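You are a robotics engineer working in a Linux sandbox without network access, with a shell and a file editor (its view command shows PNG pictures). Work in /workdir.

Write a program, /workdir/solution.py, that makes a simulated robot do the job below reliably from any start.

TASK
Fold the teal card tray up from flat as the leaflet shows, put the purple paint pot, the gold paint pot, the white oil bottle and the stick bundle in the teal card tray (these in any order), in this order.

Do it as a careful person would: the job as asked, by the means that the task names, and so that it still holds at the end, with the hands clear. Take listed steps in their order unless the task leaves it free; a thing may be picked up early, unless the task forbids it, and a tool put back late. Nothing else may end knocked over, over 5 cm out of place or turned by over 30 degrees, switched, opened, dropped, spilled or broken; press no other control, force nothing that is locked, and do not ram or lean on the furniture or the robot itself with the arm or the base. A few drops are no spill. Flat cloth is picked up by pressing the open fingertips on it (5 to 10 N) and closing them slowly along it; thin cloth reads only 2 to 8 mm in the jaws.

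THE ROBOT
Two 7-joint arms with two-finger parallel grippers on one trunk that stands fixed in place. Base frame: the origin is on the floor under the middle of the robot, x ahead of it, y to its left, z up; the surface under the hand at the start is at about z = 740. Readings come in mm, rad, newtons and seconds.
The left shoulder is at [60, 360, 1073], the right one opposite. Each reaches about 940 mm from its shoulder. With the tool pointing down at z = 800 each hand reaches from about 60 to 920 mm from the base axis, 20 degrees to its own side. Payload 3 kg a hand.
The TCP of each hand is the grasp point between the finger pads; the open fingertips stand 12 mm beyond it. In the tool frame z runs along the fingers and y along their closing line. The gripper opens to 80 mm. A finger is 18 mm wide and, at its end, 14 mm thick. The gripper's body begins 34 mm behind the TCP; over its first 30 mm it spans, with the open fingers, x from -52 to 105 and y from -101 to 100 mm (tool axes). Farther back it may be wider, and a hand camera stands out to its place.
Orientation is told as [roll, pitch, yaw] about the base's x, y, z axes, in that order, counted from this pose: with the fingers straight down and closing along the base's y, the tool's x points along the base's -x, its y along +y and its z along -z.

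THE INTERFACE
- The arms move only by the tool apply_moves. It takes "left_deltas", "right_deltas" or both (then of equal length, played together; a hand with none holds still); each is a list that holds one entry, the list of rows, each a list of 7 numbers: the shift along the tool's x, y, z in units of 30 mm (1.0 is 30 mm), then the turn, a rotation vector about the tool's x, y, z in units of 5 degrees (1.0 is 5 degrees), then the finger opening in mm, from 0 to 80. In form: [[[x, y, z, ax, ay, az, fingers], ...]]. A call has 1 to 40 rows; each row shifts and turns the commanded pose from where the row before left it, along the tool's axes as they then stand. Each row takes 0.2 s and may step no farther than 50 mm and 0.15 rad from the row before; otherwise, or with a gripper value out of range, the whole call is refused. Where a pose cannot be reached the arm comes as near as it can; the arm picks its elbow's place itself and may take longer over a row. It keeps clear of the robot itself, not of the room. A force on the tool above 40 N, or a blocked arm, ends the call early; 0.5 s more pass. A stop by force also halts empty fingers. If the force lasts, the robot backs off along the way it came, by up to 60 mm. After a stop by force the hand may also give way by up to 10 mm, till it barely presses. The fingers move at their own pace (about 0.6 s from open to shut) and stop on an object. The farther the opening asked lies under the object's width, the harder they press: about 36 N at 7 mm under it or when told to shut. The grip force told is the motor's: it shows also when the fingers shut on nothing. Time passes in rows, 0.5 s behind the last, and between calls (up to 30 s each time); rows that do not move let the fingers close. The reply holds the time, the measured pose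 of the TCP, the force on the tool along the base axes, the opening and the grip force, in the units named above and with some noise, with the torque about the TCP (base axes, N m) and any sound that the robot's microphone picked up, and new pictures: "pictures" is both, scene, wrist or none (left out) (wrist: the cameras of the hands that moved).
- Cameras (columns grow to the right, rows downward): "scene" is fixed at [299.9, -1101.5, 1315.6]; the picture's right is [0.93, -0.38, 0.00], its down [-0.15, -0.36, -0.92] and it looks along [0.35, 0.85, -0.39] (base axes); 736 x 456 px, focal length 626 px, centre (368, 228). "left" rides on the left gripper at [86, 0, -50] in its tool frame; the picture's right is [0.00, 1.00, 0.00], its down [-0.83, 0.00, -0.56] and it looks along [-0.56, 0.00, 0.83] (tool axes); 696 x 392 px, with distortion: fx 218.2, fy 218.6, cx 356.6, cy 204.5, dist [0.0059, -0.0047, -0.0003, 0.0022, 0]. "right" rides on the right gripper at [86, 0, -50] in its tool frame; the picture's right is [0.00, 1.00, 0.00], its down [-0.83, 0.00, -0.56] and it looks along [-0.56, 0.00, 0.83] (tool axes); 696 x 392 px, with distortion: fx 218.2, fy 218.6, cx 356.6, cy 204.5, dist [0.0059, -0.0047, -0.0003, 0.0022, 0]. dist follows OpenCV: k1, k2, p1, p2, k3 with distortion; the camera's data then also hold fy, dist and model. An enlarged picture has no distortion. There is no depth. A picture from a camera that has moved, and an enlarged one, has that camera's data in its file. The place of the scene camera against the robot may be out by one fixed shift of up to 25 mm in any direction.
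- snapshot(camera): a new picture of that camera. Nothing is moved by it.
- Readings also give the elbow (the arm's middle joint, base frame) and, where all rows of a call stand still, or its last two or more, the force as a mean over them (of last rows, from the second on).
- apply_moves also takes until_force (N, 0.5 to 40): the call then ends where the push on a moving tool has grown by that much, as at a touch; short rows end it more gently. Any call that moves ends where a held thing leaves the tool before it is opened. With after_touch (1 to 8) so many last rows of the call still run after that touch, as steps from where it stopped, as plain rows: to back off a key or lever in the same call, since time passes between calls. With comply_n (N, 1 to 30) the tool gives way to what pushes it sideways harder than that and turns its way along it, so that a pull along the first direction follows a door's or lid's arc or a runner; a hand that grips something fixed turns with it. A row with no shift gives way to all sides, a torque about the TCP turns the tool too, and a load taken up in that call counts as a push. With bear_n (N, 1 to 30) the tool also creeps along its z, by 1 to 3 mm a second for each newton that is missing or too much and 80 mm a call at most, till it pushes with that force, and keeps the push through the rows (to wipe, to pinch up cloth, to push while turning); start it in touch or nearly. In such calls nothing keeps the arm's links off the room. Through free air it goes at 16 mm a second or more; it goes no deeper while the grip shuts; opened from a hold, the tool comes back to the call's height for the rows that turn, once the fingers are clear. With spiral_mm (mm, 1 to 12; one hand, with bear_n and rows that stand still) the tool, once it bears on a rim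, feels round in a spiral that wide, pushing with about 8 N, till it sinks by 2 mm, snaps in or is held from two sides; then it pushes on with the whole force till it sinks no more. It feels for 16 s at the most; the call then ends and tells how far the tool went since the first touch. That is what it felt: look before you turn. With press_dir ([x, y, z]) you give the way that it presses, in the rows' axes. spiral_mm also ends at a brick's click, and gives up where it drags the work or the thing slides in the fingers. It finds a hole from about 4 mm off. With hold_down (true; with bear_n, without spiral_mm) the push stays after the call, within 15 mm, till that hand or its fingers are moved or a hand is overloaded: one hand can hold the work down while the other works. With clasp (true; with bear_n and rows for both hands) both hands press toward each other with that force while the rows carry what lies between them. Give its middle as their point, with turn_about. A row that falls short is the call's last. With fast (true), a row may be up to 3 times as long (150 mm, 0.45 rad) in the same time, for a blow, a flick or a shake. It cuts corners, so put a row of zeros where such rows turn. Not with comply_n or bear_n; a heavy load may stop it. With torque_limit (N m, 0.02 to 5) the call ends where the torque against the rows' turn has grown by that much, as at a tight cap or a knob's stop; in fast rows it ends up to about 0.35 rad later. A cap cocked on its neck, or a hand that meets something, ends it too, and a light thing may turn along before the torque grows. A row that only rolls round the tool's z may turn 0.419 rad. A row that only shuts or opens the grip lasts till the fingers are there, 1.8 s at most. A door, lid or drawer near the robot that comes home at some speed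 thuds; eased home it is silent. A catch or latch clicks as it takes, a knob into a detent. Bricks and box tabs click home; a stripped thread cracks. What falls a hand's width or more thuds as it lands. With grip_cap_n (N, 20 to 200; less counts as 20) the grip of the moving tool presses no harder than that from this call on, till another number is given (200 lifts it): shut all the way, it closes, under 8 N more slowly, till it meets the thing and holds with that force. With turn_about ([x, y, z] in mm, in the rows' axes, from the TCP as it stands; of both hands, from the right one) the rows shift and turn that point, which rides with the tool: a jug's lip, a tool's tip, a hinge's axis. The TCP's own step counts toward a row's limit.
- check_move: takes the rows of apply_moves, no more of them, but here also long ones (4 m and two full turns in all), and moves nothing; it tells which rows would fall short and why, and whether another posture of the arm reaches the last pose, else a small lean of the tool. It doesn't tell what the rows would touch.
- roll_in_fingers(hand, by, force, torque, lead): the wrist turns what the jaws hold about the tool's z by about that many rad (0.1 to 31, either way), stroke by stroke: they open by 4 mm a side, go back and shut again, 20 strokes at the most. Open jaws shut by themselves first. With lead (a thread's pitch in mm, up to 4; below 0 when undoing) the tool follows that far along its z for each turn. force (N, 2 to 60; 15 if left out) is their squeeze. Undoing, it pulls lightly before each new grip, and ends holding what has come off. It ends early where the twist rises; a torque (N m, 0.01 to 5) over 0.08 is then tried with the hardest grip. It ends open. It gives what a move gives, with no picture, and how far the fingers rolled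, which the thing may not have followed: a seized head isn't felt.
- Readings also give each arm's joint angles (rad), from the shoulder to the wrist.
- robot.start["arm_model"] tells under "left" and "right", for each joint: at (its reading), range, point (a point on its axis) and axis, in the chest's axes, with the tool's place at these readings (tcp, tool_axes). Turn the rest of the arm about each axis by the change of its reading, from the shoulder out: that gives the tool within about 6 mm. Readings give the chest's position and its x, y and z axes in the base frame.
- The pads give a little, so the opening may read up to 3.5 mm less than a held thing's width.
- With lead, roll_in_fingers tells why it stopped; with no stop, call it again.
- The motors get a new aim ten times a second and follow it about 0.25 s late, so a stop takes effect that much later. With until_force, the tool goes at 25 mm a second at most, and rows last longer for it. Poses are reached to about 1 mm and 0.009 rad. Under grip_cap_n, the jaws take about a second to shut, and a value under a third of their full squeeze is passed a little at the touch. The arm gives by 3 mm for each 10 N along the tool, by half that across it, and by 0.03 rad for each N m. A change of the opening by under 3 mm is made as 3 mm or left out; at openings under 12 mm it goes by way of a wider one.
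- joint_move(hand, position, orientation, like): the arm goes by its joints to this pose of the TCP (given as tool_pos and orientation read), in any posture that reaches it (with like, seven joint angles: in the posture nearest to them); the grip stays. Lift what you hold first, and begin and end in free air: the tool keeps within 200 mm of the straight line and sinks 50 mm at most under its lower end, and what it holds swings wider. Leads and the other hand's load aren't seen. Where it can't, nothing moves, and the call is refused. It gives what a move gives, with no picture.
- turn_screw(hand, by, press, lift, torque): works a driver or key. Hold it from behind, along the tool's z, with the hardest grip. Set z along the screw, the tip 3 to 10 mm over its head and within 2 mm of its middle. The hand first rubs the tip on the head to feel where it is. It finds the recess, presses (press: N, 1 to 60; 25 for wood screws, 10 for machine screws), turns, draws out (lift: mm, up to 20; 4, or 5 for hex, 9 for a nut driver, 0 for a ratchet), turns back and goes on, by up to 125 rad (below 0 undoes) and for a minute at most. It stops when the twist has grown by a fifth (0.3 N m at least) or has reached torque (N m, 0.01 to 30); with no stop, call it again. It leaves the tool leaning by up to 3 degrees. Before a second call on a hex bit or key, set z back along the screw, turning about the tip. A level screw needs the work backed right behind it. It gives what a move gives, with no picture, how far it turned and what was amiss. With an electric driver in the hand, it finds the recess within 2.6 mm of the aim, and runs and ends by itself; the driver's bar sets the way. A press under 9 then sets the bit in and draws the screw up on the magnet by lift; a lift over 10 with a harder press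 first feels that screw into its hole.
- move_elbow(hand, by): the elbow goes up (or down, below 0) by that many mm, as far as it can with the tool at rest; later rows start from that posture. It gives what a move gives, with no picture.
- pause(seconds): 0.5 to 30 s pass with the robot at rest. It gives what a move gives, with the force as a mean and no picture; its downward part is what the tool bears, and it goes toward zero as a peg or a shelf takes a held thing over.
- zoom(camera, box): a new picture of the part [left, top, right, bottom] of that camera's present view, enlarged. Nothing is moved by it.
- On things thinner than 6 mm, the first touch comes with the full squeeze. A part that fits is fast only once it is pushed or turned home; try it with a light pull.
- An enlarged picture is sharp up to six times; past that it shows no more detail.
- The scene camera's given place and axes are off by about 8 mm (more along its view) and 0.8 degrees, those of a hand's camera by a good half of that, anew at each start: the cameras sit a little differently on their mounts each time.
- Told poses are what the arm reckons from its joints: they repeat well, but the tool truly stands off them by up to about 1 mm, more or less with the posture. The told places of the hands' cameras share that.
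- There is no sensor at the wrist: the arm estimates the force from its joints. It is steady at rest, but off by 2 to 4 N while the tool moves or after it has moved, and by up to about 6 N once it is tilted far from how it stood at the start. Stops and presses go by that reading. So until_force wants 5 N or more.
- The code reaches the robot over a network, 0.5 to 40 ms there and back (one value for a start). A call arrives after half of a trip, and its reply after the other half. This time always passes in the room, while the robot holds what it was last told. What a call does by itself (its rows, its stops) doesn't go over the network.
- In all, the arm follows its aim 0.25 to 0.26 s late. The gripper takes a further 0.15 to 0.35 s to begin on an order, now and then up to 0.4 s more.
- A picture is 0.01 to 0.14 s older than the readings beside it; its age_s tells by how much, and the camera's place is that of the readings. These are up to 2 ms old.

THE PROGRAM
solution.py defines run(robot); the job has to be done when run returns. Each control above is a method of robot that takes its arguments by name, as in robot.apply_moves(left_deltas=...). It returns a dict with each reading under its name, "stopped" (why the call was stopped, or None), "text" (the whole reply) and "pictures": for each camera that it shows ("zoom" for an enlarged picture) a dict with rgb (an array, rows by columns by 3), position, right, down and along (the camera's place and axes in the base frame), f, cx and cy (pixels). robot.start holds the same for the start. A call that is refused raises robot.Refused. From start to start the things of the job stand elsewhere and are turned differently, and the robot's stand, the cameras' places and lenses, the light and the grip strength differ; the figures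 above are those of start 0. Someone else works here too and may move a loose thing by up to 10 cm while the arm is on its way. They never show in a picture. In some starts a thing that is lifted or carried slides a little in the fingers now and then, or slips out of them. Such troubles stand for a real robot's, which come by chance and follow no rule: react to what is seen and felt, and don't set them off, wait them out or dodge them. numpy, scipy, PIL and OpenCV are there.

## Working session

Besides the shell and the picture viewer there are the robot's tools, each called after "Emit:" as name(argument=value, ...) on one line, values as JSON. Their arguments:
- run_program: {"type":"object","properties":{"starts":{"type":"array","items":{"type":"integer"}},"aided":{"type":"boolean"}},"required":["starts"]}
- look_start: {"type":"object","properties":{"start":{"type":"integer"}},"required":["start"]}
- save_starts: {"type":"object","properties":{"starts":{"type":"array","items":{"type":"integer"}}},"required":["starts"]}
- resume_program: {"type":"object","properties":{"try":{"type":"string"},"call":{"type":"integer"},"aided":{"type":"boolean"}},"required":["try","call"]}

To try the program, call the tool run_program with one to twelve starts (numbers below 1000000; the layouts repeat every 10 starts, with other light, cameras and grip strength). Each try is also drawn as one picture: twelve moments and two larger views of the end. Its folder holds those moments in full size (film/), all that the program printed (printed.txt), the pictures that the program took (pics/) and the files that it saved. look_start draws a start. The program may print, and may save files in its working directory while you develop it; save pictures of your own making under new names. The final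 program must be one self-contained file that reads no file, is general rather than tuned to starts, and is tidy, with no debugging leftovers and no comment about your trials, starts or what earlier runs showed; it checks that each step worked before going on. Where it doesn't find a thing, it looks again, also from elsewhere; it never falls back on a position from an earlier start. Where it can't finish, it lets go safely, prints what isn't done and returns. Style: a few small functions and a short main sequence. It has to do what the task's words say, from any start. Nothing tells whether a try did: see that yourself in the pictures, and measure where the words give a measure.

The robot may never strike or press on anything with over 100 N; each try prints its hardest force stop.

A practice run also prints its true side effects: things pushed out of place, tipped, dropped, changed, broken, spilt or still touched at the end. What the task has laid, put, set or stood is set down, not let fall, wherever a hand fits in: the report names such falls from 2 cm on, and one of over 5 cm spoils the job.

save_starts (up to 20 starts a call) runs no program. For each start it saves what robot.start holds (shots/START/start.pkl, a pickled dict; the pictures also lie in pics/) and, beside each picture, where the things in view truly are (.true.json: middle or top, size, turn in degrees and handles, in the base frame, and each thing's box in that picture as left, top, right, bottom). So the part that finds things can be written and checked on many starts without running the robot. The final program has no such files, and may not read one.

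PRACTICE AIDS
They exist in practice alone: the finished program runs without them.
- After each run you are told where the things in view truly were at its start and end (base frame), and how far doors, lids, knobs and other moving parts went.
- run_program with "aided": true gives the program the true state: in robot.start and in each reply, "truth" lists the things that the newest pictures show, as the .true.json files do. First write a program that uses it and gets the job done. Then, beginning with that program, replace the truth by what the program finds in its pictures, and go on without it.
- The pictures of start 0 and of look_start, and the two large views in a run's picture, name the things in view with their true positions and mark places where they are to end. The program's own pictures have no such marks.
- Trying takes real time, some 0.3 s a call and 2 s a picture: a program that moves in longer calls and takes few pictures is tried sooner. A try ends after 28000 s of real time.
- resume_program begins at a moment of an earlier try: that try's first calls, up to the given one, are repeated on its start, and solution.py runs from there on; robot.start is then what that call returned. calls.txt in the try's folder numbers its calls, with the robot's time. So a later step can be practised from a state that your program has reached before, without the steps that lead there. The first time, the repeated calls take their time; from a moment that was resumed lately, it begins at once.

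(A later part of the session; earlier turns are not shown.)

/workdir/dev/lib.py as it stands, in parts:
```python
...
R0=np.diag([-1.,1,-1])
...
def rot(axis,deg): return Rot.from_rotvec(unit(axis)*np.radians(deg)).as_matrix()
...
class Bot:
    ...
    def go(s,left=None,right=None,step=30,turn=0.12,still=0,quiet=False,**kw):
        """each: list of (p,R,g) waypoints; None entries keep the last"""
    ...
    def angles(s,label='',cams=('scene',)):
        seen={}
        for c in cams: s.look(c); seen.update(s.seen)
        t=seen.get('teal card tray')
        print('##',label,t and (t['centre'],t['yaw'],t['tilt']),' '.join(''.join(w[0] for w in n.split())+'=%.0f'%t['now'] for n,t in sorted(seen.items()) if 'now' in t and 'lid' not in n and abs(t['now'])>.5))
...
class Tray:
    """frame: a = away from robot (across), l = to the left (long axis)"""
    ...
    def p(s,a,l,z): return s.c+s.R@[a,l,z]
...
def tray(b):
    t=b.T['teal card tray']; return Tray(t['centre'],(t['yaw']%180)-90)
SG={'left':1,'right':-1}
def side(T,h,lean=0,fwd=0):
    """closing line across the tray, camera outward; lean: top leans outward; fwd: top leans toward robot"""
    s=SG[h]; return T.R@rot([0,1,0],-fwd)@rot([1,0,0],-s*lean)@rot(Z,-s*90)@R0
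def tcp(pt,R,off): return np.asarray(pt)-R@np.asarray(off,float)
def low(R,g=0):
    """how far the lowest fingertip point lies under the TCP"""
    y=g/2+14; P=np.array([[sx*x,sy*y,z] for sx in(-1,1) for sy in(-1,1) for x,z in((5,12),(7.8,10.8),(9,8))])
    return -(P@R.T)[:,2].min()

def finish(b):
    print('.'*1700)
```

```bash
cd /workdir; dev/pr | grep -v '^\.\.\.\.' | cut -c1-230
```

```text
  l t4 p[674.5  61.2 889.8] err[ 0.2 -0.3 -0.2] F[ 0.7 -0.9  0.9] w0.0  
  r t4 p[ 661.6 -178.4  889.7] err[-0.2 -0.2 -0.3] F[-1.8 -0.5 -3.7] w0.0  
  l t6 p[721.4  13.7 762.2] err[-0.5 -0.2 -0.2] F[-0.6  0.1 -2. ] w0.0  
  r t6 p[ 714.4 -136.1  762.4] err[ 0.3 -0.2  0. ] F[ 0.2 -1.6 -5.1] w0.0  
  l t7 p[721.4  13.5 755.9] err[-0.5 -0.4  2.5] F[ 0.2 -1.8 -0.7] w0.0 STOP stopped in row 3 (right hand): the force on the tool passed its limit at 40 N (the readings are from 
  r t7 p[ 714.1 -136.2  755.8] err[ 0.  -0.3  2.4] F[ 0.3 -0.7 -2. ] w0.0 STOP stopped in row 3 (right hand): the force on the tool passed its limit at 40 N (the readings are from 
  l t8 p[713.8  28.7 755.8] err[-0.1 -0.5  2.4] F[-0.2 -1.2  4.6] w0.0  
  r t8 p[ 708.8 -121.1  755.7] err[ 0.7 -0.4  2.3] F[ 2.8 -3.9  1. ] w0.0  
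  l t10 p[706.4  43.5 755.7] err[ 0.4 -1.   2.3] F[ 0.  -1.5  4.4] w0.0  
  r t10 p[ 702.6 -106.6  755.6] err[ 0.6 -1.1  2.2] F[ 0.  -7.4  2.2] w0.0  
  l t12 p[697.9  59.6 755.7] err[-0.1 -0.1  2.3] F[-0.3 -1.9  5.3] w0.0  
  r t12 p[696.8 -91.1 755.7] err[ 0.8 -0.9  2.3] F[ 0.2 -4.1  1.6] w0.0  
  l t13 p[690.6  75.  755.9] err[0.6 0.  2.5] F[-0.5 -2.1  4.5] w0.0  
  r t13 p[689.8 -75.4 755.7] err[-0.2 -0.4  2.3] F[ 1.9 -3.5  2.1] w0.0  
  l t14 p[690.1  75.6 771.9] err[ 0.1  0.6 -0.5] F[-2.   0.7 -0.6] w0.0  
  r t14 p[689.9 -75.  772.9] err[-0.1  0.   0.5] F[ 0.  -3.4 -1.9] w0.0  
## drag ([698.0, -8.0, 741.0], -91.0, 0) 
  l t16 p[720.   66.8 772.3] err[ 0.7  0.2 -0.4] F[-1.1  0.6 -1.2] w0.0  
  r t16 p[561.8 -65.8 772.7] err[-0.2 -0.2  0.7] F[ 1.   0.  -2.6] w0.0  
  l t18 p[721.   66.4 756.3] err[ 1.7 -0.2  6.6] F[-4.3  2.2 12. ] w0.0  
  r t18 p[561.8 -65.6 753.4] err[-0.2  0.   1.1] F[-1.9  0.3 -1.1] w0.0  
  r t19 p[566.8 -66.4 753.1] err[-0.2 -0.7  0.8] F[-1.7  1.2 -3. ] w0.0  
  r t20 p[568.9 -65.9 753.4] err[-0.1 -0.1  1.1] F[-4.1  0.3 -3.5] w0.0  
  r t21 p[570.2 -66.2 753.3] err[ 0.2 -0.4  1. ] F[-4.7 -0.7 -3.6] w0.0  
  r t22 p[570.8 -66.2 753.6] err[-0.2 -0.4  1.3] F[-5.9 -1.5 -3.4] w0.0  
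  r t23 p[571.2 -66.4 753.6] err[-0.8 -0.6  1.3] F[-5.8 -1.6 -3.1] w0.0  
  r t25 p[571.6 -66.  757.2] err[-0.1 -0.2  0.5] F[-3.4 -1.5 -4.9] w0.0  
## th5 ([701.0, -8.0, 742.0], -90.0, 0) fw=3
  r t26 p[573.  -65.8 762.3] err[0.8 0.  1.3] F[-1.5 -1.4 -3.2] w0.0  
## th10 ([701.0, -8.0, 741.0], -90.0, 0) fw=1
  r t28 p[575.3 -65.5 770.6] err[0.8 0.4 1.2] F[-1.1 -0.2 -1. ] w0.0  
## th20 ([701.0, -8.0, 741.0], -90.0, 0) fw=1
  r t30 p[586.8 -66.4 789.2] err[ 0.7 -0.3  1.5] F[-1.6 -2.  -4.3] w0.0  
## 45 ([701.0, -8.0, 741.0], -90.0, 0) fw=1
  r t32 p[619.9 -66.6 788.3] err[-0.1  0.   1.3] F[-1.2 -0.7 -4. ] w0.0  
## 90 ([701.0, -8.0, 741.0], -90.0, 0) fw=1
  r t34 p[571.6 -66.  788.5] err[ 0.1 -0.2  1.5] F[ 2.4 -0.8 -1.1] w0.0  
## rel ([701.0, -8.0, 741.0], -90.0, 0) fw=1
## rel10 ([701.0, -9.0, 741.0], -90.0, 0) fw=1
```

```bash
cd /workdir/dev; python3 - <<'E'
s=open('lib.py').read()
s=s.replace("print('.'*1700)","print('\\n'*1700)")
s+='''
def along(T,h,far=False,fwd=0,lean=0):
    """closing line along the tray; camera on the near side unless far"""
    s=SG[h]; return T.R@rot([0,1,0],-fwd)@rot([1,0,0],-s*lean)@rot(Z,-s*180*far)@R0
def drag_both(b,T,T2,press=2.5):
    def both(T,z,**k): 
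        return b.go(**{h:(T.p(0,SG[h]*75,z+low(side(T,h,5))),side(T,h,5),0) for h in SG},**k)
    b.go(**{h:(T.p(-50,SG[h]*120,150),side(T,h,5),0) for h in SG},still=2,quiet=True)
    both(T,8,still=1,quiet=True); both(T,3-press,step=2,still=2)
    both(T2,3-press,step=5,still=2); both(T2,20,quiet=True)
'''
open('lib.py','w').write(s)
E
cat > e3.py <<'E'
def run(robot):
    b=Bot(robot); T=tray(b)
    drag_both(b,T,Tray([680,10],0))
    Rl=along(T,'left',True); Rr=side(T,'right',0)
    b.go(left=(T.p(-30,150,120),Rl,80),right=(T.p(-100,-60,100),Rr,0),still=2)
    b.angles('drag',('scene','left')); T=tray(b)
    Rl=along(T,'left',True); Rr=side(T,'right',0); L=-70
    b.go(left=(T.p(20,38,8+low(Rl)),Rl,80),right=(T.p(-115-14-6,L,12+8),Rr,0),still=1)
    b.go(left=(T.p(20,38,-5+low(Rl)),Rl,80),right=(T.p(-115-14-6,L,12),Rr,0),still=2,step=2)
    for a in (-116,-114,-113,-112,-111): b.go(right=(T.p(a-14,L,12),),still=2,step=2)
    def at(th,r=49.5,dn=1.5):
        t=np.radians(th); return T.p(-61.5-r*np.cos(t)-14,L,12+1.5+r*np.sin(t)-dn)
    for th in (5,10,20): b.go(right=(at(th),),step=2,still=2); b.angles(f'th{th}')
    b.go(right=[(at(th),) for th in range(25,50,5)],step=5,still=2); b.angles('45')
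    finish(b)
E
./mk lib.py e3.py
```

```text
(no output)
```

Emit:
run_program(starts=[7], aided=true)

```text
start 7: the program ran to its end; ended at 33 s after 23 calls; force stops 0; side effects: kit tray is still touched; picture: runs/007_start7/film.png
truly, at the start (base frame, mm): teal card tray middle [718.0, -61.0, 741.0], turned -93.0 degrees; purple paint pot middle [702.0, 305.0, 771.0], turned -99.0 degrees; teal card tray inside top [722.0, -61.0, 743.0], turned -93.0 degrees; gold paint pot middle [811.0, 288.0, 771.0], turned -99.0 degrees; white oil bottle middle [686.0, -358.0, 781.0], turned -81.0 degrees; stick bundle middle [819.0, -336.0, 759.0], turned 9.0 degrees; teal card tray left inner wall middle [728.0, 123.0, 741.0], turned to 0.0 degrees (shut 90.0, open 0.0); teal card tray left front ear middle [638.0, 65.0, 741.0], turned to 0.0 degrees (shut 90.0, open 0.0); pot board middle [752.0, 297.0, 744.0], turned -99.0 degrees; teal card tray left wall top middle [726.0, 93.0, 741.0], turned to 0.0 degrees (shut 90.0, open 0.0); teal card tray left outer wall middle [724.0, 64.0, 741.0], turned to 0.0 degrees (shut 90.0, open 0.0); teal card tray right front ear middle [624.0, -178.0, 741.0], turned to 0.0 degrees (shut 90.0, open 0.0); teal card tray left back ear middle [811.0, 56.0, 741.0], turned to 0.0 degrees (shut 90.0, open 0.0); teal card tray right inner wall middle [707.0, -245.0, 741.0], turned to 0.0 degrees (shut 90.0, open 0.0); teal card tray right wall top middle [709.0, -216.0, 741.0], turned to 0.0 degrees (shut 90.0, open 0.0); teal card tray front wall middle [629.0, -56.0, 741.0], turned to 0.0 degrees (shut 90.0, open 0.0)
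truly, at the end (base frame, mm): teal card tray middle [687.0, 4.0, 741.0], turned -90.0 degrees; purple paint pot middle [702.0, 305.0, 771.0], turned -99.0 degrees; teal card tray inside top [691.0, 4.0, 743.0], turned -90.0 degrees; gold paint pot middle [811.0, 288.0, 771.0], turned -99.0 degrees; white oil bottle middle [686.0, -358.0, 781.0], turned -81.0 degrees; stick bundle middle [819.0, -336.0, 759.0], turned 9.0 degrees; teal card tray right front ear middle [600.0, -117.0, 742.0], turned to 0.0 degrees (shut 90.0, open 0.0); teal card tray back wall middle [775.0, 4.0, 742.0], turned to 0.0 degrees (shut 90.0, open 0.0); teal card tray front wall middle [599.0, 5.0, 742.0], turned to 0.3 degrees (shut 90.0, open 0.0); teal card tray left outer wall middle [688.0, 129.0, 742.0], turned to 0.0 degrees (shut 90.0, open 0.0); teal card tray left back ear middle [775.0, 126.0, 742.0], turned to 0.0 degrees (shut 90.0, open 0.0); teal card tray left wall top middle [689.0, 159.0, 742.0], turned to -0.0 degrees (shut 90.0, open 0.0); teal card tray right outer wall middle [686.0, -121.0, 742.0], turned to 0.0 degrees (shut 90.0, open 0.0); teal card tray left front ear middle [602.0, 127.0, 742.0], turned to 0.0 degrees (shut 90.0, open 0.0); teal card tray left inner wall middle [689.0, 189.0, 742.0], turned to -0.0 degrees (shut 90.0, open 0.0); teal card tray right wall top middle [686.0, -150.0, 742.0], turned to -0.0 degrees (shut 90.0, open 0.0)
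truly, parts that move: teal card tray left inner wall turns from 90 (shut) to 0 (open) degrees: 0 at the start, 0 to 0 on the way, -0 at the end; teal card tray left front ear turns from 90 (shut) to 0 (open) degrees: 0 at the start, 0 to 0 on the way, 0 at the end; teal card tray left wall top turns from 90 (shut) to 0 (open) degrees: 0 at the start, 0 to 0 on the way, -0 at the end; teal card tray left outer wall turns from 90 (shut) to 0 (open) degrees: 0 at the start, 0 to 0 on the way, 0 at the end; teal card tray right front ear turns from 90 (shut) to 0 (open) degrees: 0 at the start, 0 to 0 on the way, 0 at the end; teal card tray left back ear turns from 90 (shut) to 0 (open) degrees: 0 at the start, 0 to 0 on the way, 0 at the end; teal card tray right inner wall turns from 90 (shut) to 0 (open) degrees: 0 at the start, 0 to 0 on the way, -0 at the end; teal card tray right wall top turns from 90 (shut) to 0 (open) degrees: 0 at the start, 0 to 0 on the way, -0 at the end
2 -0.3  0.1] F[-2.3  1.2 -0.2] w0.0  
  r t22 p[555.  -63.3 752.1] err[-0.8 -0.5  0.1] F[-3.4  0.   1.1] w0.0  
  r t24 p[555.6 -62.9 752.1] err[-1.2 -0.1  0.1] F[-3.1 -1.1  1.1] w0.0  
  r t25 p[557.2 -63.4 752.3] err[-0.6 -0.6  0.3] F[-2.8 -1.4  1.9] w0.0  
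  r t26 p[557.3 -63.4 752.3] err[-1.5 -0.6  0.3] F[-5.9 -1.9  3. ] w0.0  
  r t27 p[558.6 -63.2 755.5] err[-0.4 -0.4 -0.8] F[-0.8 -1.4 -3.3] w0.0  
## th5 ([687.0, 5.0, 741.0], -91.0, 0) fw=3
  r t29 p[559.3 -63.1 759.3] err[-0.2 -0.3 -1.3] F[-2.5  0.1 -5. ] w0.0  
## th10 ([687.0, 5.0, 741.0], -91.0, 0) fw=6
  r t31 p[561.9 -63.2 768.8] err[ 0.1 -0.3 -0.1] F[-2.5 -0.8 -3.9] w0.0  
## th20 ([687.0, 4.0, 741.0], -90.0, 0) 
  r t33 p[573.6 -63.5 786.4] err[ 0.3 -0.4 -0.6] F[-0.2 -0.8 -3.4] w0.0  
## 45 ([687.0, 4.0, 741.0], -90.0, 0)
```

```bash
cd /workdir; sed -i 's#cat $d/printed.txt#grep -v "^$" $d/printed.txt | cut -c1-220#' dev/pr; dev/pr; dev/mont L 'pics/*scene.png' 2 1 -2:
```

```text
  l t7 p[721.5  13.7 755.7] err[-0.4 -0.2  2.8] F[-1.8  0.6  4.2] w0.0  
  r t7 p[ 714.7 -136.4  755.8] err[ 0.6 -0.5  2.9] F[-2.3 -0.4  2.9] w0.0  
  l t12 p[679.6  84.8 756. ] err[-0.4 -0.2  3.1] F[-0.9 -1.7  4. ] w0.0  
  r t12 p[681.1 -66.1 755.5] err[ 1.1 -1.1  2.6] F[ 0.4 -5.3  5.9] w0.0  
  l t16 p[695.2  90.4 861. ] err[-0.7  0.   1. ] F[-0.4  0.2 -0.7] w80.1  
  r t16 p[ 615.5 -116.4  838.8] err[ 0.5 -0.7 -1.2] F[-0.4  0.4 -3.6] w0.0  
## drag ([685.0, 5.0, 741.0], -91.0, 0) 
  l t18 p[704.7  42.6 760.8] err[-1.  -0.   0.8] F[ 0.8 -0.5 -0.1] w80.1  
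  r t18 p[549.5 -63.3 759.1] err[ 0.7 -0.7 -0.9] F[-1.2  1.4 -1.8] w0.0  
  l t20 p[706.4  42.2 755. ] err[ 0.7 -0.4  8. ] F[-2.4  1.6 11.5] w80.1  
  r t20 p[549.2 -63.2 752.1] err[ 0.4 -0.6  0.1] F[ 0.6  0.3 -1.6] w0.0  
  r t21 p[553.6 -63.  752.1] err[-0.2 -0.3  0.1] F[-2.3  1.2 -0.2] w0.0  
  r t22 p[555.  -63.3 752.1] err[-0.8 -0.5  0.1] F[-3.4  0.   1.1] w0.0  
  r t24 p[555.6 -62.9 752.1] err[-1.2 -0.1  0.1] F[-3.1 -1.1  1.1] w0.0  
  r t25 p[557.2 -63.4 752.3] err[-0.6 -0.6  0.3] F[-2.8 -1.4  1.9] w0.0  
  r t26 p[557.3 -63.4 752.3] err[-1.5 -0.6  0.3] F[-5.9 -1.9  3. ] w0.0  
  r t27 p[558.6 -63.2 755.5] err[-0.4 -0.4 -0.8] F[-0.8 -1.4 -3.3] w0.0  
## th5 ([687.0, 5.0, 741.0], -91.0, 0) fw=3
  r t29 p[559.3 -63.1 759.3] err[-0.2 -0.3 -1.3] F[-2.5  0.1 -5. ] w0.0  
## th10 ([687.0, 5.0, 741.0], -91.0, 0) fw=6
  r t31 p[561.9 -63.2 768.8] err[ 0.1 -0.3 -0.1] F[-2.5 -0.8 -3.9] w0.0  
## th20 ([687.0, 4.0, 741.0], -90.0, 0) 
  r t33 p[573.6 -63.5 786.4] err[ 0.3 -0.4 -0.6] F[-0.2 -0.8 -3.4] w0.0  
## 45 ([687.0, 4.0, 741.0], -90.0, 0) 
/workdir/runs/007_start7 2
```

View /workdir/pics/a.png

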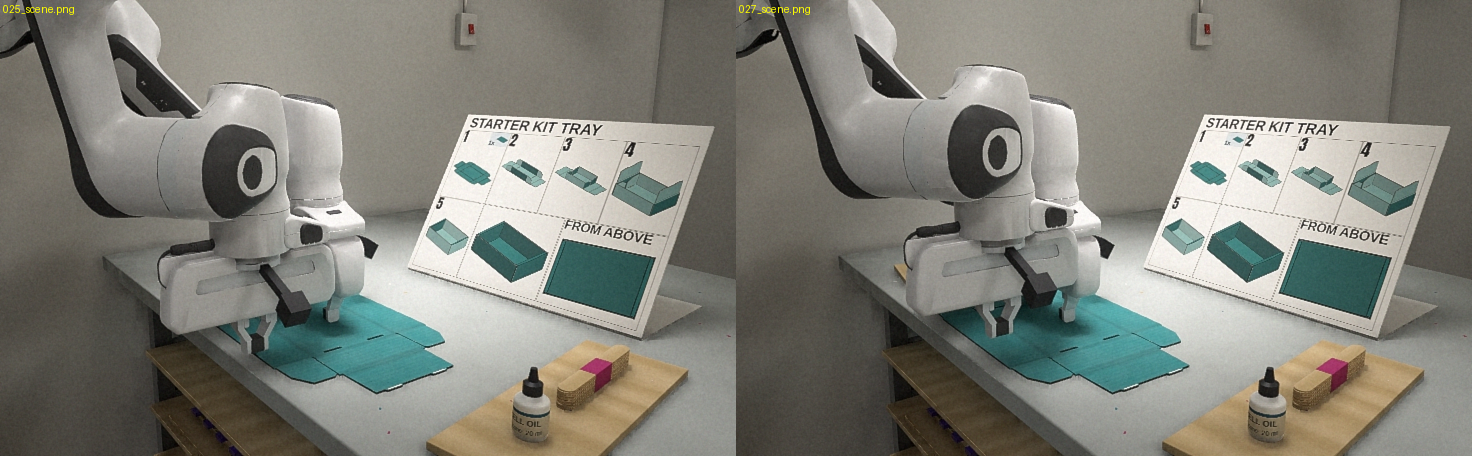

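```bash
cd /workdir/dev; head -12 ../runs/007*/calls.txt | cut -c1-150; cat > e3.py <<'E'
def run(robot):
    b=Bot(robot); T=tray(b)
    Rl=along(T,'left',True); Rr=side(T,'right',0); L=-70
    b.go(left=(T.p(20,38,8+low(Rl)),Rl,80),right=(T.p(-115-14-6,L,12+8),Rr,0),still=1)
    b.go(left=(T.p(20,38,-11+low(Rl)),Rl,80),right=(T.p(-115-14-2,L,12),Rr,0),still=2,step=2)
    def at(th,r=49.5,dn=1.5):
        t=np.radians(th); return T.p(-61.5-r*np.cos(t)-14,L,12+1.5+r*np.sin(t)-dn)
    b.go(right=[(at(0,50.5),)]+[(at(th,50.5-th*.2),) for th in range(3,31,3)],step=3); b.angles(f'30')
    b.go(right=(T.p(-61.5-14-30,L,12+25),),step=5,still=2); b.angles('45')
    finish(b)
E
./mk lib.py e3.py
```

```text
1 3.8 s apply_moves
2 5.5 s apply_moves
3 7.2 s apply_moves
4 11.5 s apply_moves
5 12.3 s apply_moves
6 16.0 s apply_moves
7 16.0 s snapshot
8 16.1 s snapshot
9 17.6 s apply_moves
10 19.9 s apply_moves
11 21.4 s apply_moves
12 22.5 s apply_moves
```

Emit:
resume_program(try="runs/007_start7", call=8, aided=true)

```text
start 7: the program ran to its end; ended at 24 s after 6 calls; force stops 1, the hardest at 40 N; side effects: kit tray is still touched; picture: runs/008_start7/film.png
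truly, at the start (base frame, mm): teal card tray middle [718.0, -61.0, 741.0], turned -93.0 degrees; purple paint pot middle [702.0, 305.0, 771.0], turned -99.0 degrees; teal card tray inside top [722.0, -61.0, 743.0], turned -93.0 degrees; gold paint pot middle [811.0, 288.0, 771.0], turned -99.0 degrees; white oil bottle middle [686.0, -358.0, 781.0], turned -81.0 degrees; stick bundle middle [819.0, -336.0, 759.0], turned 9.0 degrees; teal card tray left inner wall middle [728.0, 123.0, 741.0], turned to 0.0 degrees (shut 90.0, open 0.0); teal card tray left front ear middle [638.0, 65.0, 741.0], turned to 0.0 degrees (shut 90.0, open 0.0); pot board middle [752.0, 297.0, 744.0], turned -99.0 degrees; teal card tray left wall top middle [726.0, 93.0, 741.0], turned to 0.0 degrees (shut 90.0, open 0.0); teal card tray left outer wall middle [724.0, 64.0, 741.0], turned to 0.0 degrees (shut 90.0, open 0.0); teal card tray right front ear middle [624.0, -178.0, 741.0], turned to 0.0 degrees (shut 90.0, open 0.0); teal card tray left back ear middle [811.0, 56.0, 741.0], turned to 0.0 degrees (shut 90.0, open 0.0); teal card tray right inner wall middle [707.0, -245.0, 741.0], turned to 0.0 degrees (shut 90.0, open 0.0); teal card tray right wall top middle [709.0, -216.0, 741.0], turned to 0.0 degrees (shut 90.0, open 0.0); teal card tray front wall middle [629.0, -56.0, 741.0], turned to 0.0 degrees (shut 90.0, open 0.0)
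truly, at the end (base frame, mm): teal card tray middle [688.0, 4.0, 741.0], turned -91.0 degrees; purple paint pot middle [702.0, 305.0, 771.0], turned -99.0 degrees; teal card tray inside top [692.0, 4.0, 743.0], turned -91.0 degrees; gold paint pot middle [811.0, 288.0, 771.0], turned -99.0 degrees; white oil bottle middle [686.0, -358.0, 781.0], turned -81.0 degrees; stick bundle middle [819.0, -336.0, 759.0], turned 9.0 degrees; teal card tray right front ear middle [600.0, -117.0, 742.0], turned to 0.0 degrees (shut 90.0, open 0.0); teal card tray back wall middle [776.0, 3.0, 742.0], turned to 0.3 degrees (shut 90.0, open 0.0); teal card tray front wall middle [600.0, 5.0, 742.0], turned to 0.7 degrees (shut 90.0, open 0.0); teal card tray left outer wall middle [690.0, 129.0, 742.0], turned to 0.0 degrees (shut 90.0, open 0.0); teal card tray left back ear middle [776.0, 125.0, 742.0], turned to 0.0 degrees (shut 90.0, open 0.0); teal card tray left wall top middle [690.0, 159.0, 742.0], turned to -0.0 degrees (shut 90.0, open 0.0); teal card tray right outer wall middle [686.0, -121.0, 742.0], turned to 0.0 degrees (shut 90.0, open 0.0); teal card tray left front ear middle [603.0, 127.0, 742.0], turned to 0.0 degrees (shut 90.0, open 0.0); teal card tray right wall top middle [686.0, -151.0, 742.0], turned to -0.0 degrees (shut 90.0, open 0.0); teal card tray left inner wall middle [690.0, 188.0, 742.0], turned to -0.0 degrees (shut 90.0, open 0.0)
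truly, parts that move: teal card tray left inner wall turns from 90 (shut) to 0 (open) degrees: 0 at the start, 0 to 0 on the way, -0 at the end; teal card tray left front ear turns from 90 (shut) to 0 (open) degrees: 0 at the start, 0 to 0 on the way, 0 at the end; teal card tray left wall top turns from 90 (shut) to 0 (open) degrees: 0 at the start, 0 to 0 on the way, -0 at the end; teal card tray left outer wall turns from 90 (shut) to 0 (open) degrees: 0 at the start, 0 to 0 on the way, 0 at the end; teal card tray right front ear turns from 90 (shut) to 0 (open) degrees: 0 at the start, 0 to 0 on the way, 0 at the end; teal card tray left back ear turns from 90 (shut) to 0 (open) degrees: 0 at the start, 0 to 0 on the way, 0 at the end; teal card tray right inner wall turns from 90 (shut) to 0 (open) degrees: 0 at the start, 0 to 0 on the way, -0 at the end; teal card tray right wall top turns from 90 (shut) to 0 (open) degrees: 0 at the start, 0 to 0 on the way, -0 at the end
  l t18 p[705.2  43.2 759.7] err[-0.5  0.6 -0.3] F[ 0.6 -0.3 -0.1] w80.1  
  r t18 p[548.8 -62.2 759.6] err[ 0.   0.4 -0.4] F[-0.9  1.  -2. ] w0.0  
  l t20 p[707.   42.  754.8] err[ 1.3 -0.6 13.8] F[-6.5  4.6 24.4] w79.9  
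  r t20 p[552.  -62.3 752.1] err[-0.8  0.4  0.1] F[-0.1  0.6 -1.7] w0.0  
  r t22 p[559.4 -63.2 758.5] err[-10.4  -0.2 -15.8] F[ 0.3 -0.8 -4. ] w0.0 STOP stopped in row 7 (left hand): the force on the tool passed its limit at 40 N (the readings are from  
## 30 ([688.0, 4.0, 741.0], -91.0, 0) fw=1
  r t24 p[577.7 -62.9 776.5] err[-0.6  0.2 -0.5] F[-1.1 -3.5 -3.1] w0.0  
## 45 ([688.0, 4.0, 741.0], -91.0, 0) fw=1
```

```bash
cd /workdir/dev; cat > e4.py <<'E'
def run(robot):
    b=Bot(robot); T=tray(b)
    drag_both(b,T,Tray([632,10],0))
    Rl=along(T,'left',True); Rr=side(T,'right',0)
    b.go(left=(T.p(-30,150,120),Rl,0),right=(T.p(-100,-60,100),Rr,0),still=2,quiet=True)
    b.angles('drag',('scene','left')); T=tray(b)
    Rl=along(T,'left',True); Rr=side(T,'right',8,25); L=-85
    def at(th,r,R): 
        t=np.radians(th); return tcp(T.p(-61.5-r*np.cos(t)-1.5*np.sin(t),L,1.5+r*np.sin(t)-1.5*np.cos(t)),R,[0,14*np.sign(R[0,1]),12])
    b.go(left=(T.p(40,80,8+low(Rl)),Rl,0),right=(at(10,70,Rr),Rr,0),still=1,quiet=True)
    b.go(left=(T.p(40,80,-4+low(Rl)),Rl,0),right=(at(-8,65,Rr),Rr,0),still=2,step=2)
    b.go(right=[(at(-10,45,Rr),),(at(15,45,Rr),)],step=3,quiet=True); b.angles('15')
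    R0_=side(T,'right',8,0); prev=15
    for TH in (45,90,120,150):
        W=[]
        for th in list(range(prev,TH+1,5)):
            R=side(T,'right',8,max(0,25-th*.3)); W.append((at(th,40,R),R,0))
        b.go(right=W,step=5,still=2); b.angles(f'at {TH}')
        prev=max(15,TH-70)
        b.go(right=[w for w,th in zip(W[::-1],range(TH,0,-5))]+[(at(th,40,Rr),Rr) for th in (15,)],step=10,still=2,quiet=True); b.angles(f'rel {TH}'); prev=15
    robot.pause(seconds=20); b.angles('after 20')
    finish(b)
E
./mk lib.py e4.py
```

```text
(no output)
```

Emit:
run_program(starts=[7], aided=true)

```text
start 7: the program ran to its end; ended at 84 s after 30 calls; force stops 0; side effects: kit tray is still touched; picture: runs/009_start7/film.png
truly, at the start (base frame, mm): teal card tray middle [718.0, -61.0, 741.0], turned -93.0 degrees; purple paint pot middle [702.0, 305.0, 771.0], turned -99.0 degrees; teal card tray inside top [722.0, -61.0, 743.0], turned -93.0 degrees; gold paint pot middle [811.0, 288.0, 771.0], turned -99.0 degrees; white oil bottle middle [686.0, -358.0, 781.0], turned -81.0 degrees; stick bundle middle [819.0, -336.0, 759.0], turned 9.0 degrees; teal card tray left inner wall middle [728.0, 123.0, 741.0], turned to 0.0 degrees (shut 90.0, open 0.0); teal card tray left front ear middle [638.0, 65.0, 741.0], turned to 0.0 degrees (shut 90.0, open 0.0); pot board middle [752.0, 297.0, 744.0], turned -99.0 degrees; teal card tray left wall top middle [726.0, 93.0, 741.0], turned to 0.0 degrees (shut 90.0, open 0.0); teal card tray left outer wall middle [724.0, 64.0, 741.0], turned to 0.0 degrees (shut 90.0, open 0.0); teal card tray right front ear middle [624.0, -178.0, 741.0], turned to 0.0 degrees (shut 90.0, open 0.0);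 teal card tray left back ear middle [811.0, 56.0, 741.0], turned to 0.0 degrees (shut 90.0, open 0.0); teal card tray right inner wall middle [707.0, -245.0, 741.0], turned to 0.0 degrees (shut 90.0, open 0.0); teal card tray right wall top middle [709.0, -216.0, 741.0], turned to 0.0 degrees (shut 90.0, open 0.0); teal card tray front wall middle [629.0, -56.0, 741.0], turned to 0.0 degrees (shut 90.0, open 0.0)
truly, at the end (base frame, mm): teal card tray middle [648.0, 4.0, 741.0], turned -89.0 degrees; purple paint pot middle [702.0, 305.0, 771.0], turned -99.0 degrees; teal card tray inside top [652.0, 4.0, 743.0], turned -89.0 degrees; gold paint pot middle [811.0, 288.0, 771.0], turned -99.0 degrees; white oil bottle middle [686.0, -358.0, 781.0], turned -81.0 degrees; stick bundle middle [819.0, -336.0, 759.0], turned 9.0 degrees; teal card tray left outer wall middle [645.0, 129.0, 742.0], turned to 0.9 degrees (shut 90.0, open 0.0); teal card tray right front ear middle [564.0, -120.0, 742.0], turned to -0.0 degrees (shut 90.0, open 0.0); teal card tray left back ear middle [732.0, 128.0, 743.0], turned to 1.3 degrees (shut 90.0, open 0.0); teal card tray left wall top middle [645.0, 159.0, 742.0], turned to 0.0 degrees (shut 90.0, open 0.0); teal card tray front wall middle [560.0, 2.0, 742.0], turned to 0.1 degrees (shut 90.0, open 0.0); teal card tray back wall middle [736.0, 6.0, 742.0], turned to 1.2 degrees (shut 90.0, open 0.0); teal card tray left inner wall middle [644.0, 188.0, 743.0], turned to -0.0 degrees (shut 90.0, open 0.0); teal card tray left front ear middle [559.0, 124.0, 742.0], turned to 0.9 degrees (shut 90.0, open 0.0); teal card tray right outer wall middle [651.0, -121.0, 742.0], turned to 0.3 degrees (shut 90.0, open 0.0); teal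 card tray right wall top middle [652.0, -151.0, 742.0], turned to -0.0 degrees (shut 90.0, open 0.0)
truly, parts that move: teal card tray left inner wall turns from 90 (shut) to 0 (open) degrees: 0 at the start, 0 to 0 on the way, -0 at the end; teal card tray left front ear turns from 90 (shut) to 0 (open) degrees: 0 at the start, 0 to 0.9 on the way, 0.9 at the end; teal card tray left wall top turns from 90 (shut) to 0 (open) degrees: 0 at the start, 0 to 0 on the way, 0 at the end; teal card tray left outer wall turns from 90 (shut) to 0 (open) degrees: 0 at the start, 0 to 4.8 on the way, 0.9 at the end; teal card tray right front ear turns from 90 (shut) to 0 (open) degrees: 0 at the start, 0 to 0 on the way, -0 at the end; teal card tray left back ear turns from 90 (shut) to 0 (open) degrees: 0 at the start, 0 to 4.7 on the way, 1.3 at the end; teal card tray right inner wall turns from 90 (shut) to 0 (open) degrees: 0 at the start, 0 to 0 on the way, -0 at the end; teal card tray right wall top turns from 90 (shut) to 0 (open) degrees: 0 at the start, 0 to 0 on the way, -0 at the end
 
## at 45 ([652.0, 5.0, 752.0], -88.0, 5) bw=2 fw=11 lbe=5 low=5
## rel 45 ([649.0, 5.0, 741.0], -89.0, 0) bw=1 lbe=1 lfe=1 low=1
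  r t35 p[560.7 -78.6 792.4] err[-0.3 -0.7 -1. ] F[-2.3 -1.  -2.3] w0.0  
## at 90 ([649.0, 5.0, 741.0], -89.0, 0) bw=1 lbe=1 lfe=1 low=1
## rel 90 ([649.0, 4.0, 741.0], -89.0, 0) bw=1 lbe=1 lfe=1 low=1
  r t44 p[580.9 -79.5 788.2] err[-0.3 -0.9 -0.6] F[ 0.3 -0.8 -2.8] w0.0  
## at 120 ([648.0, 4.0, 741.0], -89.0, 0) bw=1 lbe=1 low=1
## rel 120 ([648.0, 4.0, 741.0], -89.0, 0) bw=1 lbe=1 lfe=1 low=1
  r t56 p[596.1 -80.6 774.7] err[-0.3 -1.4  0. ] F[-2.1  0.4 -2.6] w0.0  
## at 150 ([648.0, 4.0, 741.0], -89.0, 0) bw=1 lbe=1 low=1
## rel 150 ([648.0, 4.0, 741.0], -89.0, 0) bw=1 lbe=1 lfe=1 low=1
## after 20 ([648.0, 4.0, 741.0], -89.0, 0) bw=1 lbe=1 lfe=1 low=1
```

```bash
cd /workdir; dev/pr; dev/mont L 'pics/*scene.png' 3 0.7 -6:
```

```text
  l t7 p[721.6  13.5 755.5] err[-0.3 -0.4  2.6] F[-0.9 -0.1  3.1] w0.0  
  r t7 p[ 714.5 -136.   755.7] err[ 0.4 -0.1  2.8] F[-2.2 -1.4  3.6] w0.0  
  l t13 p[632.1  84.6 755.9] err[ 0.1 -0.4  3. ] F[ 0.5 -0.3  4.9] w0.0  
  r t13 p[634.3 -66.4 755.5] err[ 2.3 -1.4  2.6] F[ 1.4 -5.9  4. ] w0.0  
## drag ([641.0, 6.0, 741.0], -92.0, 0) 
  l t22 p[684.4  84.3 755.1] err[ 0.6 -0.3  7.1] F[-1.7  2.5 10.4] w0.0  
  r t22 p[494.7 -76.5 734.7] err[ 0.  -0.9 -1.1] F[-0.6 -0.5 -1.3] w0.0  
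## 15 ([644.0, 5.0, 747.0], -91.0, 3) bw=1 fw=7 lbe=3 low=3
  r t28 p[528.4 -80.4 774.8] err[-2.7 -3.5 -2.8] F[-9.8 -9.6 -3.8] w0.0  
## at 45 ([652.0, 5.0, 752.0], -88.0, 5) bw=2 fw=11 lbe=5 low=5
## rel 45 ([649.0, 5.0, 741.0], -89.0, 0) bw=1 lbe=1 lfe=1 low=1
  r t35 p[560.7 -78.6 792.4] err[-0.3 -0.7 -1. ] F[-2.3 -1.  -2.3] w0.0  
## at 90 ([649.0, 5.0, 741.0], -89.0, 0) bw=1 lbe=1 lfe=1 low=1
## rel 90 ([649.0, 4.0, 741.0], -89.0, 0) bw=1 lbe=1 lfe=1 low=1
  r t44 p[580.9 -79.5 788.2] err[-0.3 -0.9 -0.6] F[ 0.3 -0.8 -2.8] w0.0  
## at 120 ([648.0, 4.0, 741.0], -89.0, 0) bw=1 lbe=1 low=1
## rel 120 ([648.0, 4.0, 741.0], -89.0, 0) bw=1 lbe=1 lfe=1 low=1
  r t56 p[596.1 -80.6 774.7] err[-0.3 -1.4  0. ] F[-2.1  0.4 -2.6] w0.0  
## at 150 ([648.0, 4.0, 741.0], -89.0, 0) bw=1 lbe=1 low=1
## rel 150 ([648.0, 4.0, 741.0], -89.0, 0) bw=1 lbe=1 lfe=1 low=1
## after 20 ([648.0, 4.0, 741.0], -89.0, 0) bw=1 lbe=1 lfe=1 low=1
/workdir/runs/009_start7 6
```

View /workdir/pics/a.png

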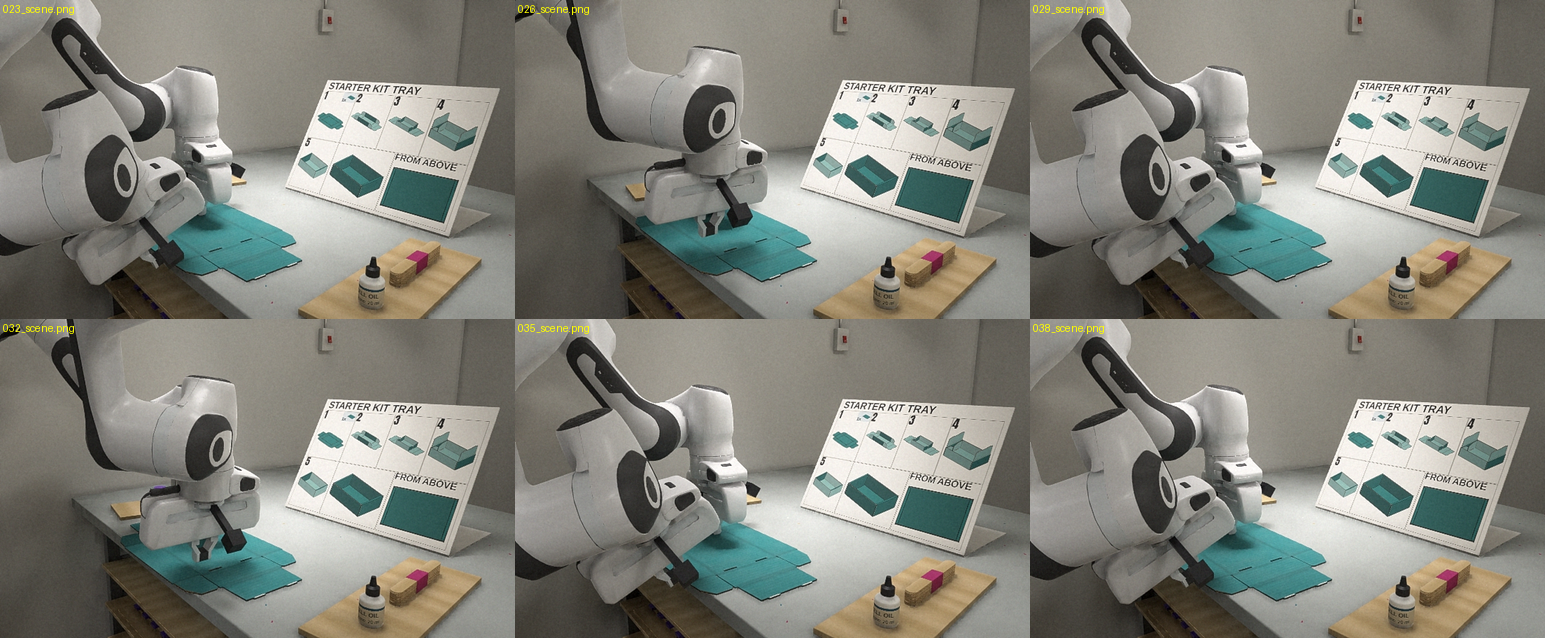

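```bash
cd /workdir/dev; cat > e5.py <<'E'
def run(robot):
    b=Bot(robot); T=tray(b)
    drag_both(b,T,Tray([610,10],0))
    b.go(left=([600,200,900],R0,80),right=(T.p(-150,-60,120),side(T,'right'),30),still=2,quiet=True)
    b.angles('drag',('scene','left')); T=tray(b)
    L=-30
    def at(th,r=50,g=0): 
        t=np.radians(th); R=side(T,'right',0,90-th); return T.p(-61.5-r*np.cos(t),L,1.5+r*np.sin(t)),R,g
    b.go(right=[at(45,130,30),at(0,100,30)],still=2)
    b.go(right=at(0,48,30),step=10,still=2)
    r=b.go(right=at(0,48,0),still=6); print(r['right_moment'])
    prev=0
    for TH in (30,60,90,120):
        r=b.go(right=[at(th,48) for th in range(prev,TH+1,5)],step=6,still=2); print(r['right_moment']); b.angles(f'at {TH}')
        r=b.go(right=at(TH,48,80),still=6); print(r['right_moment']); b.angles(f'open {TH}')
        now=b.T['front wall']['now']
        b.go(right=[at(th,48,80) for th in np.linspace(TH,now,5)],still=4,quiet=True); b.angles(f'rel {TH}')
        prev=int(round(b.T['front wall']['now']/5)*5)
        if TH<120: b.go(right=[at(prev,48,80)],still=2,quiet=True); b.go(right=[at(prev,48,0)],still=6,quiet=True)
    b.go(right=at(prev,110,80))
    robot.pause(seconds=20); b.angles('after 20')
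    finish(b)
E
./mk lib.py e5.py
```

```text
(no output)
```

Emit:
run_program(starts=[7], aided=true)

```text
start 7: the program ran to its end; ended at 99 s after 44 calls; force stops 0; side effects: none; picture: runs/010_start7/film.png
truly, at the start (base frame, mm): teal card tray middle [718.0, -61.0, 741.0], turned -93.0 degrees; purple paint pot middle [702.0, 305.0, 771.0], turned -99.0 degrees; teal card tray inside top [722.0, -61.0, 743.0], turned -93.0 degrees; gold paint pot middle [811.0, 288.0, 771.0], turned -99.0 degrees; white oil bottle middle [686.0, -358.0, 781.0], turned -81.0 degrees; stick bundle middle [819.0, -336.0, 759.0], turned 9.0 degrees; teal card tray left inner wall middle [728.0, 123.0, 741.0], turned to 0.0 degrees (shut 90.0, open 0.0); teal card tray left front ear middle [638.0, 65.0, 741.0], turned to 0.0 degrees (shut 90.0, open 0.0); pot board middle [752.0, 297.0, 744.0], turned -99.0 degrees; teal card tray left wall top middle [726.0, 93.0, 741.0], turned to 0.0 degrees (shut 90.0, open 0.0); teal card tray left outer wall middle [724.0, 64.0, 741.0], turned to 0.0 degrees (shut 90.0, open 0.0); teal card tray right front ear middle [624.0, -178.0, 741.0], turned to 0.0 degrees (shut 90.0, open 0.0); teal card tray left back ear middle [811.0, 56.0, 741.0], turned to 0.0 degrees (shut 90.0, open 0.0); teal card tray right inner wall middle [707.0, -245.0, 741.0], turned to 0.0 degrees (shut 90.0, open 0.0); teal card tray right wall top middle [709.0, -216.0, 741.0], turned to 0.0 degrees (shut 90.0, open 0.0); teal card tray front wall middle [629.0, -56.0, 741.0], turned to 0.0 degrees (shut 90.0, open 0.0)
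truly, at the end (base frame, mm): teal card tray middle [640.0, 8.0, 741.0], turned -89.0 degrees; purple paint pot middle [702.0, 305.0, 771.0], turned -99.0 degrees; teal card tray inside top [644.0, 8.0, 743.0], turned -89.0 degrees; gold paint pot middle [811.0, 288.0, 771.0], turned -99.0 degrees; white oil bottle middle [686.0, -358.0, 781.0], turned -81.0 degrees; stick bundle middle [819.0, -336.0, 759.0], turned 9.0 degrees; teal card tray front wall middle [555.0, 6.0, 753.0], turned to 25.9 degrees (shut 90.0, open 0.0); teal card tray right front ear middle [559.0, -116.0, 753.0], turned to -0.0 degrees (shut 90.0, open 0.0); teal card tray left inner wall middle [636.0, 192.0, 742.0], turned to -0.0 degrees (shut 90.0, open 0.0); teal card tray left wall top middle [637.0, 163.0, 742.0], turned to -0.0 degrees (shut 90.0, open 0.0); teal card tray left front ear middle [553.0, 128.0, 753.0], turned to -0.0 degrees (shut 90.0, open 0.0); teal card tray left outer wall middle [637.0, 133.0, 742.0], turned to 0.0 degrees (shut 90.0, open 0.0); teal card tray right outer wall middle [643.0, -117.0, 742.0], turned to 0.0 degrees (shut 90.0, open 0.0); teal card tray left back ear middle [724.0, 132.0, 742.0], turned to 0.1 degrees (shut 90.0, open 0.0); teal card tray right wall top middle [644.0, -147.0, 742.0], turned to -0.0 degrees (shut 90.0, open 0.0); pot board middle [752.0, 297.0, 744.0], turned -99.0 degrees
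truly, parts that move: teal card tray left inner wall turns from 90 (shut) to 0 (open) degrees: 0 at the start, 0 to 0 on the way, -0 at the end; teal card tray left front ear turns from 90 (shut) to 0 (open) degrees: 0 at the start, 0 to 0 on the way, -0 at the end; teal card tray left wall top turns from 90 (shut) to 0 (open) degrees: 0 at the start, 0 to 0 on the way, -0 at the end; teal card tray left outer wall turns from 90 (shut) to 0 (open) degrees: 0 at the start, 0 to 0.1 on the way, 0 at the end; teal card tray right front ear turns from 90 (shut) to 0 (open) degrees: 0 at the start, 0 to 0 on the way, -0 at the end; teal card tray left back ear turns from 90 (shut) to 0 (open) degrees: 0 at the start, 0 to 0.1 on the way, 0.1 at the end; teal card tray right inner wall turns from 90 (shut) to 0 (open) degrees: 0 at the start, 0 to 0 on the way, -0 at the end; teal card tray right wall top turns from 90 (shut) to 0 (open) degrees: 0 at the start, 0 to 0 on the way, -0 at the end
8.2 -23.8 789.5] err[ 0.7 -0.8  0. ] F[-0.6 -0.6 -1.8] w0.0  
[0.03, -0.08, 0.04]
## at 90 ([640.0, 8.0, 741.0], -89.0, 0) bw=1 fw=26
  r t57 p[558.2 -23.7 789.6] err[ 0.7 -0.7  0.1] F[-0.6 -0.6 -1.8] w80.1  
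[0.04, -0.09, 0.03]
## open 90 ([640.0, 8.0, 741.0], -89.0, 0) bw=1 fw=26
## rel 90 ([640.0, 8.0, 741.0], -89.0, 0) fw=26
  r t70 p[582.1 -23.5 783.3] err[ 0.6 -0.5  0.2] F[ 0.  -1.5 -3.8] w0.0  
[0.2, 0.2, -0.08]
## at 120 ([640.0, 8.0, 741.0], -89.0, 0) bw=1 fw=26
  r t73 p[582.1 -23.4 783.3] err[ 0.6 -0.4  0.2] F[-0.1 -1.6 -3.7] w79.9  
[0.21, 0.2, -0.08]
## open 120 ([640.0, 8.0, 741.0], -89.0, 0) bw=1 fw=26
## rel 120 ([640.0, 8.0, 741.0], -89.0, 0) fw=26
  r t79 p[458.3 -23.5 788.1] err[ 0.5 -0.5  0.1] F[ 1.9  0.2 -1.6] w79.9  
## after 20 ([640.0, 8.0, 741.0], -89.0, 0) fw=26
```

```bash
cd /workdir; dev/pr; dev/mont L 'pics/*scene.png' 3 0.7 -6:
```

```text
  l t7 p[721.7  14.1 755.7] err[-0.2  0.2  2.8] F[-1.2  1.5  3.9] w0.0  
  r t7 p[ 714.7 -135.8  755.8] err[0.6 0.1 2.9] F[-3.  -0.6  3.2] w0.0  
  l t13 p[611.3  84.2 755.6] err[ 1.3 -0.8  2.7] F[ 1.3 -0.8  6.8] w0.0  
  r t13 p[610.6 -66.3 755.7] err[ 0.6 -1.3  2.8] F[ 3.1 -3.8  2.5] w0.0  
## drag ([619.0, 7.0, 741.0], -90.0, 0) 
  r t22 p[457.2 -23.8 742.1] err[-0.3 -0.8  0.6] F[-0.4 -3.   0.4] w29.9  
  r t24 p[509.7 -23.4 741.9] err[ 0.2 -0.4  0.4] F[-0.9 -3.4 -0.4] w29.9  
  r t27 p[509.6 -23.4 741.9] err[ 0.1 -0.4  0.4] F[-0.9 -3.4 -0.3] w2.2  
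[-0.13, 0.11, 0.38]
  r t29 p[516.2 -23.2 766.8] err[ 0.3 -0.2  1.3] F[-1.9 -0.6  0.1] w2.4  
[0.05, -0.53, 0.03]
## at 30 ([620.0, 6.0, 743.0], -90.0, 2) bw=2 fw=26
  r t32 p[515.7 -23.3 766.2] err[-0.2 -0.3  0.7] F[-2.4 -0.7 -1.2] w80.1  
[0.03, -0.14, 0.05]
## open 30 ([622.0, 7.0, 741.0], -90.0, 0) bw=1 fw=8
## rel 30 ([622.0, 7.0, 741.0], -90.0, 0) bw=1 fw=8
  r t41 p[534.6 -23.4 784.9] err[ 1.1 -0.4  1.8] F[-2.6 -1.6  0.2] w2.4  
[0.01, -0.59, 0.12]
## at 60 ([624.0, 6.0, 741.0], -90.0, 0) bw=1 fw=57
  r t44 p[534.  -23.6 783.3] err[ 0.5 -0.6  0.2] F[-1.  -1.1 -2.2] w80.1  
[0.02, -0.12, 0.08]
## open 60 ([639.0, 8.0, 742.0], -89.0, 0) bw=1 fw=26
## rel 60 ([639.0, 8.0, 742.0], -89.0, 0) fw=26
  r t55 p[558.2 -23.8 789.5] err[ 0.7 -0.8  0. ] F[-0.6 -0.6 -1.8] w0.0  
[0.03, -0.08, 0.04]
## at 90 ([640.0, 8.0, 741.0], -89.0, 0) bw=1 fw=26
  r t57 p[558.2 -23.7 789.6] err[ 0.7 -0.7  0.1] F[-0.6 -0.6 -1.8] w80.1  
[0.04, -0.09, 0.03]
## open 90 ([640.0, 8.0, 741.0], -89.0, 0) bw=1 fw=26
## rel 90 ([640.0, 8.0, 741.0], -89.0, 0) fw=26
  r t70 p[582.1 -23.5 783.3] err[ 0.6 -0.5  0.2] F[ 0.  -1.5 -3.8] w0.0  
[0.2, 0.2, -0.08]
## at 120 ([640.0, 8.0, 741.0], -89.0, 0) bw=1 fw=26
  r t73 p[582.1 -23.4 783.3] err[ 0.6 -0.4  0.2] F[-0.1 -1.6 -3.7] w79.9  
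[0.21, 0.2, -0.08]
## open 120 ([640.0, 8.0, 741.0], -89.0, 0) bw=1 fw=26
## rel 120 ([640.0, 8.0, 741.0], -89.0, 0) fw=26
  r t79 p[458.3 -23.5 788.1] err[ 0.5 -0.5  0.1] F[ 1.9  0.2 -1.6] w79.9  
## after 20 ([640.0, 8.0, 741.0], -89.0, 0) fw=26
/workdir/runs/010_start7 6
```

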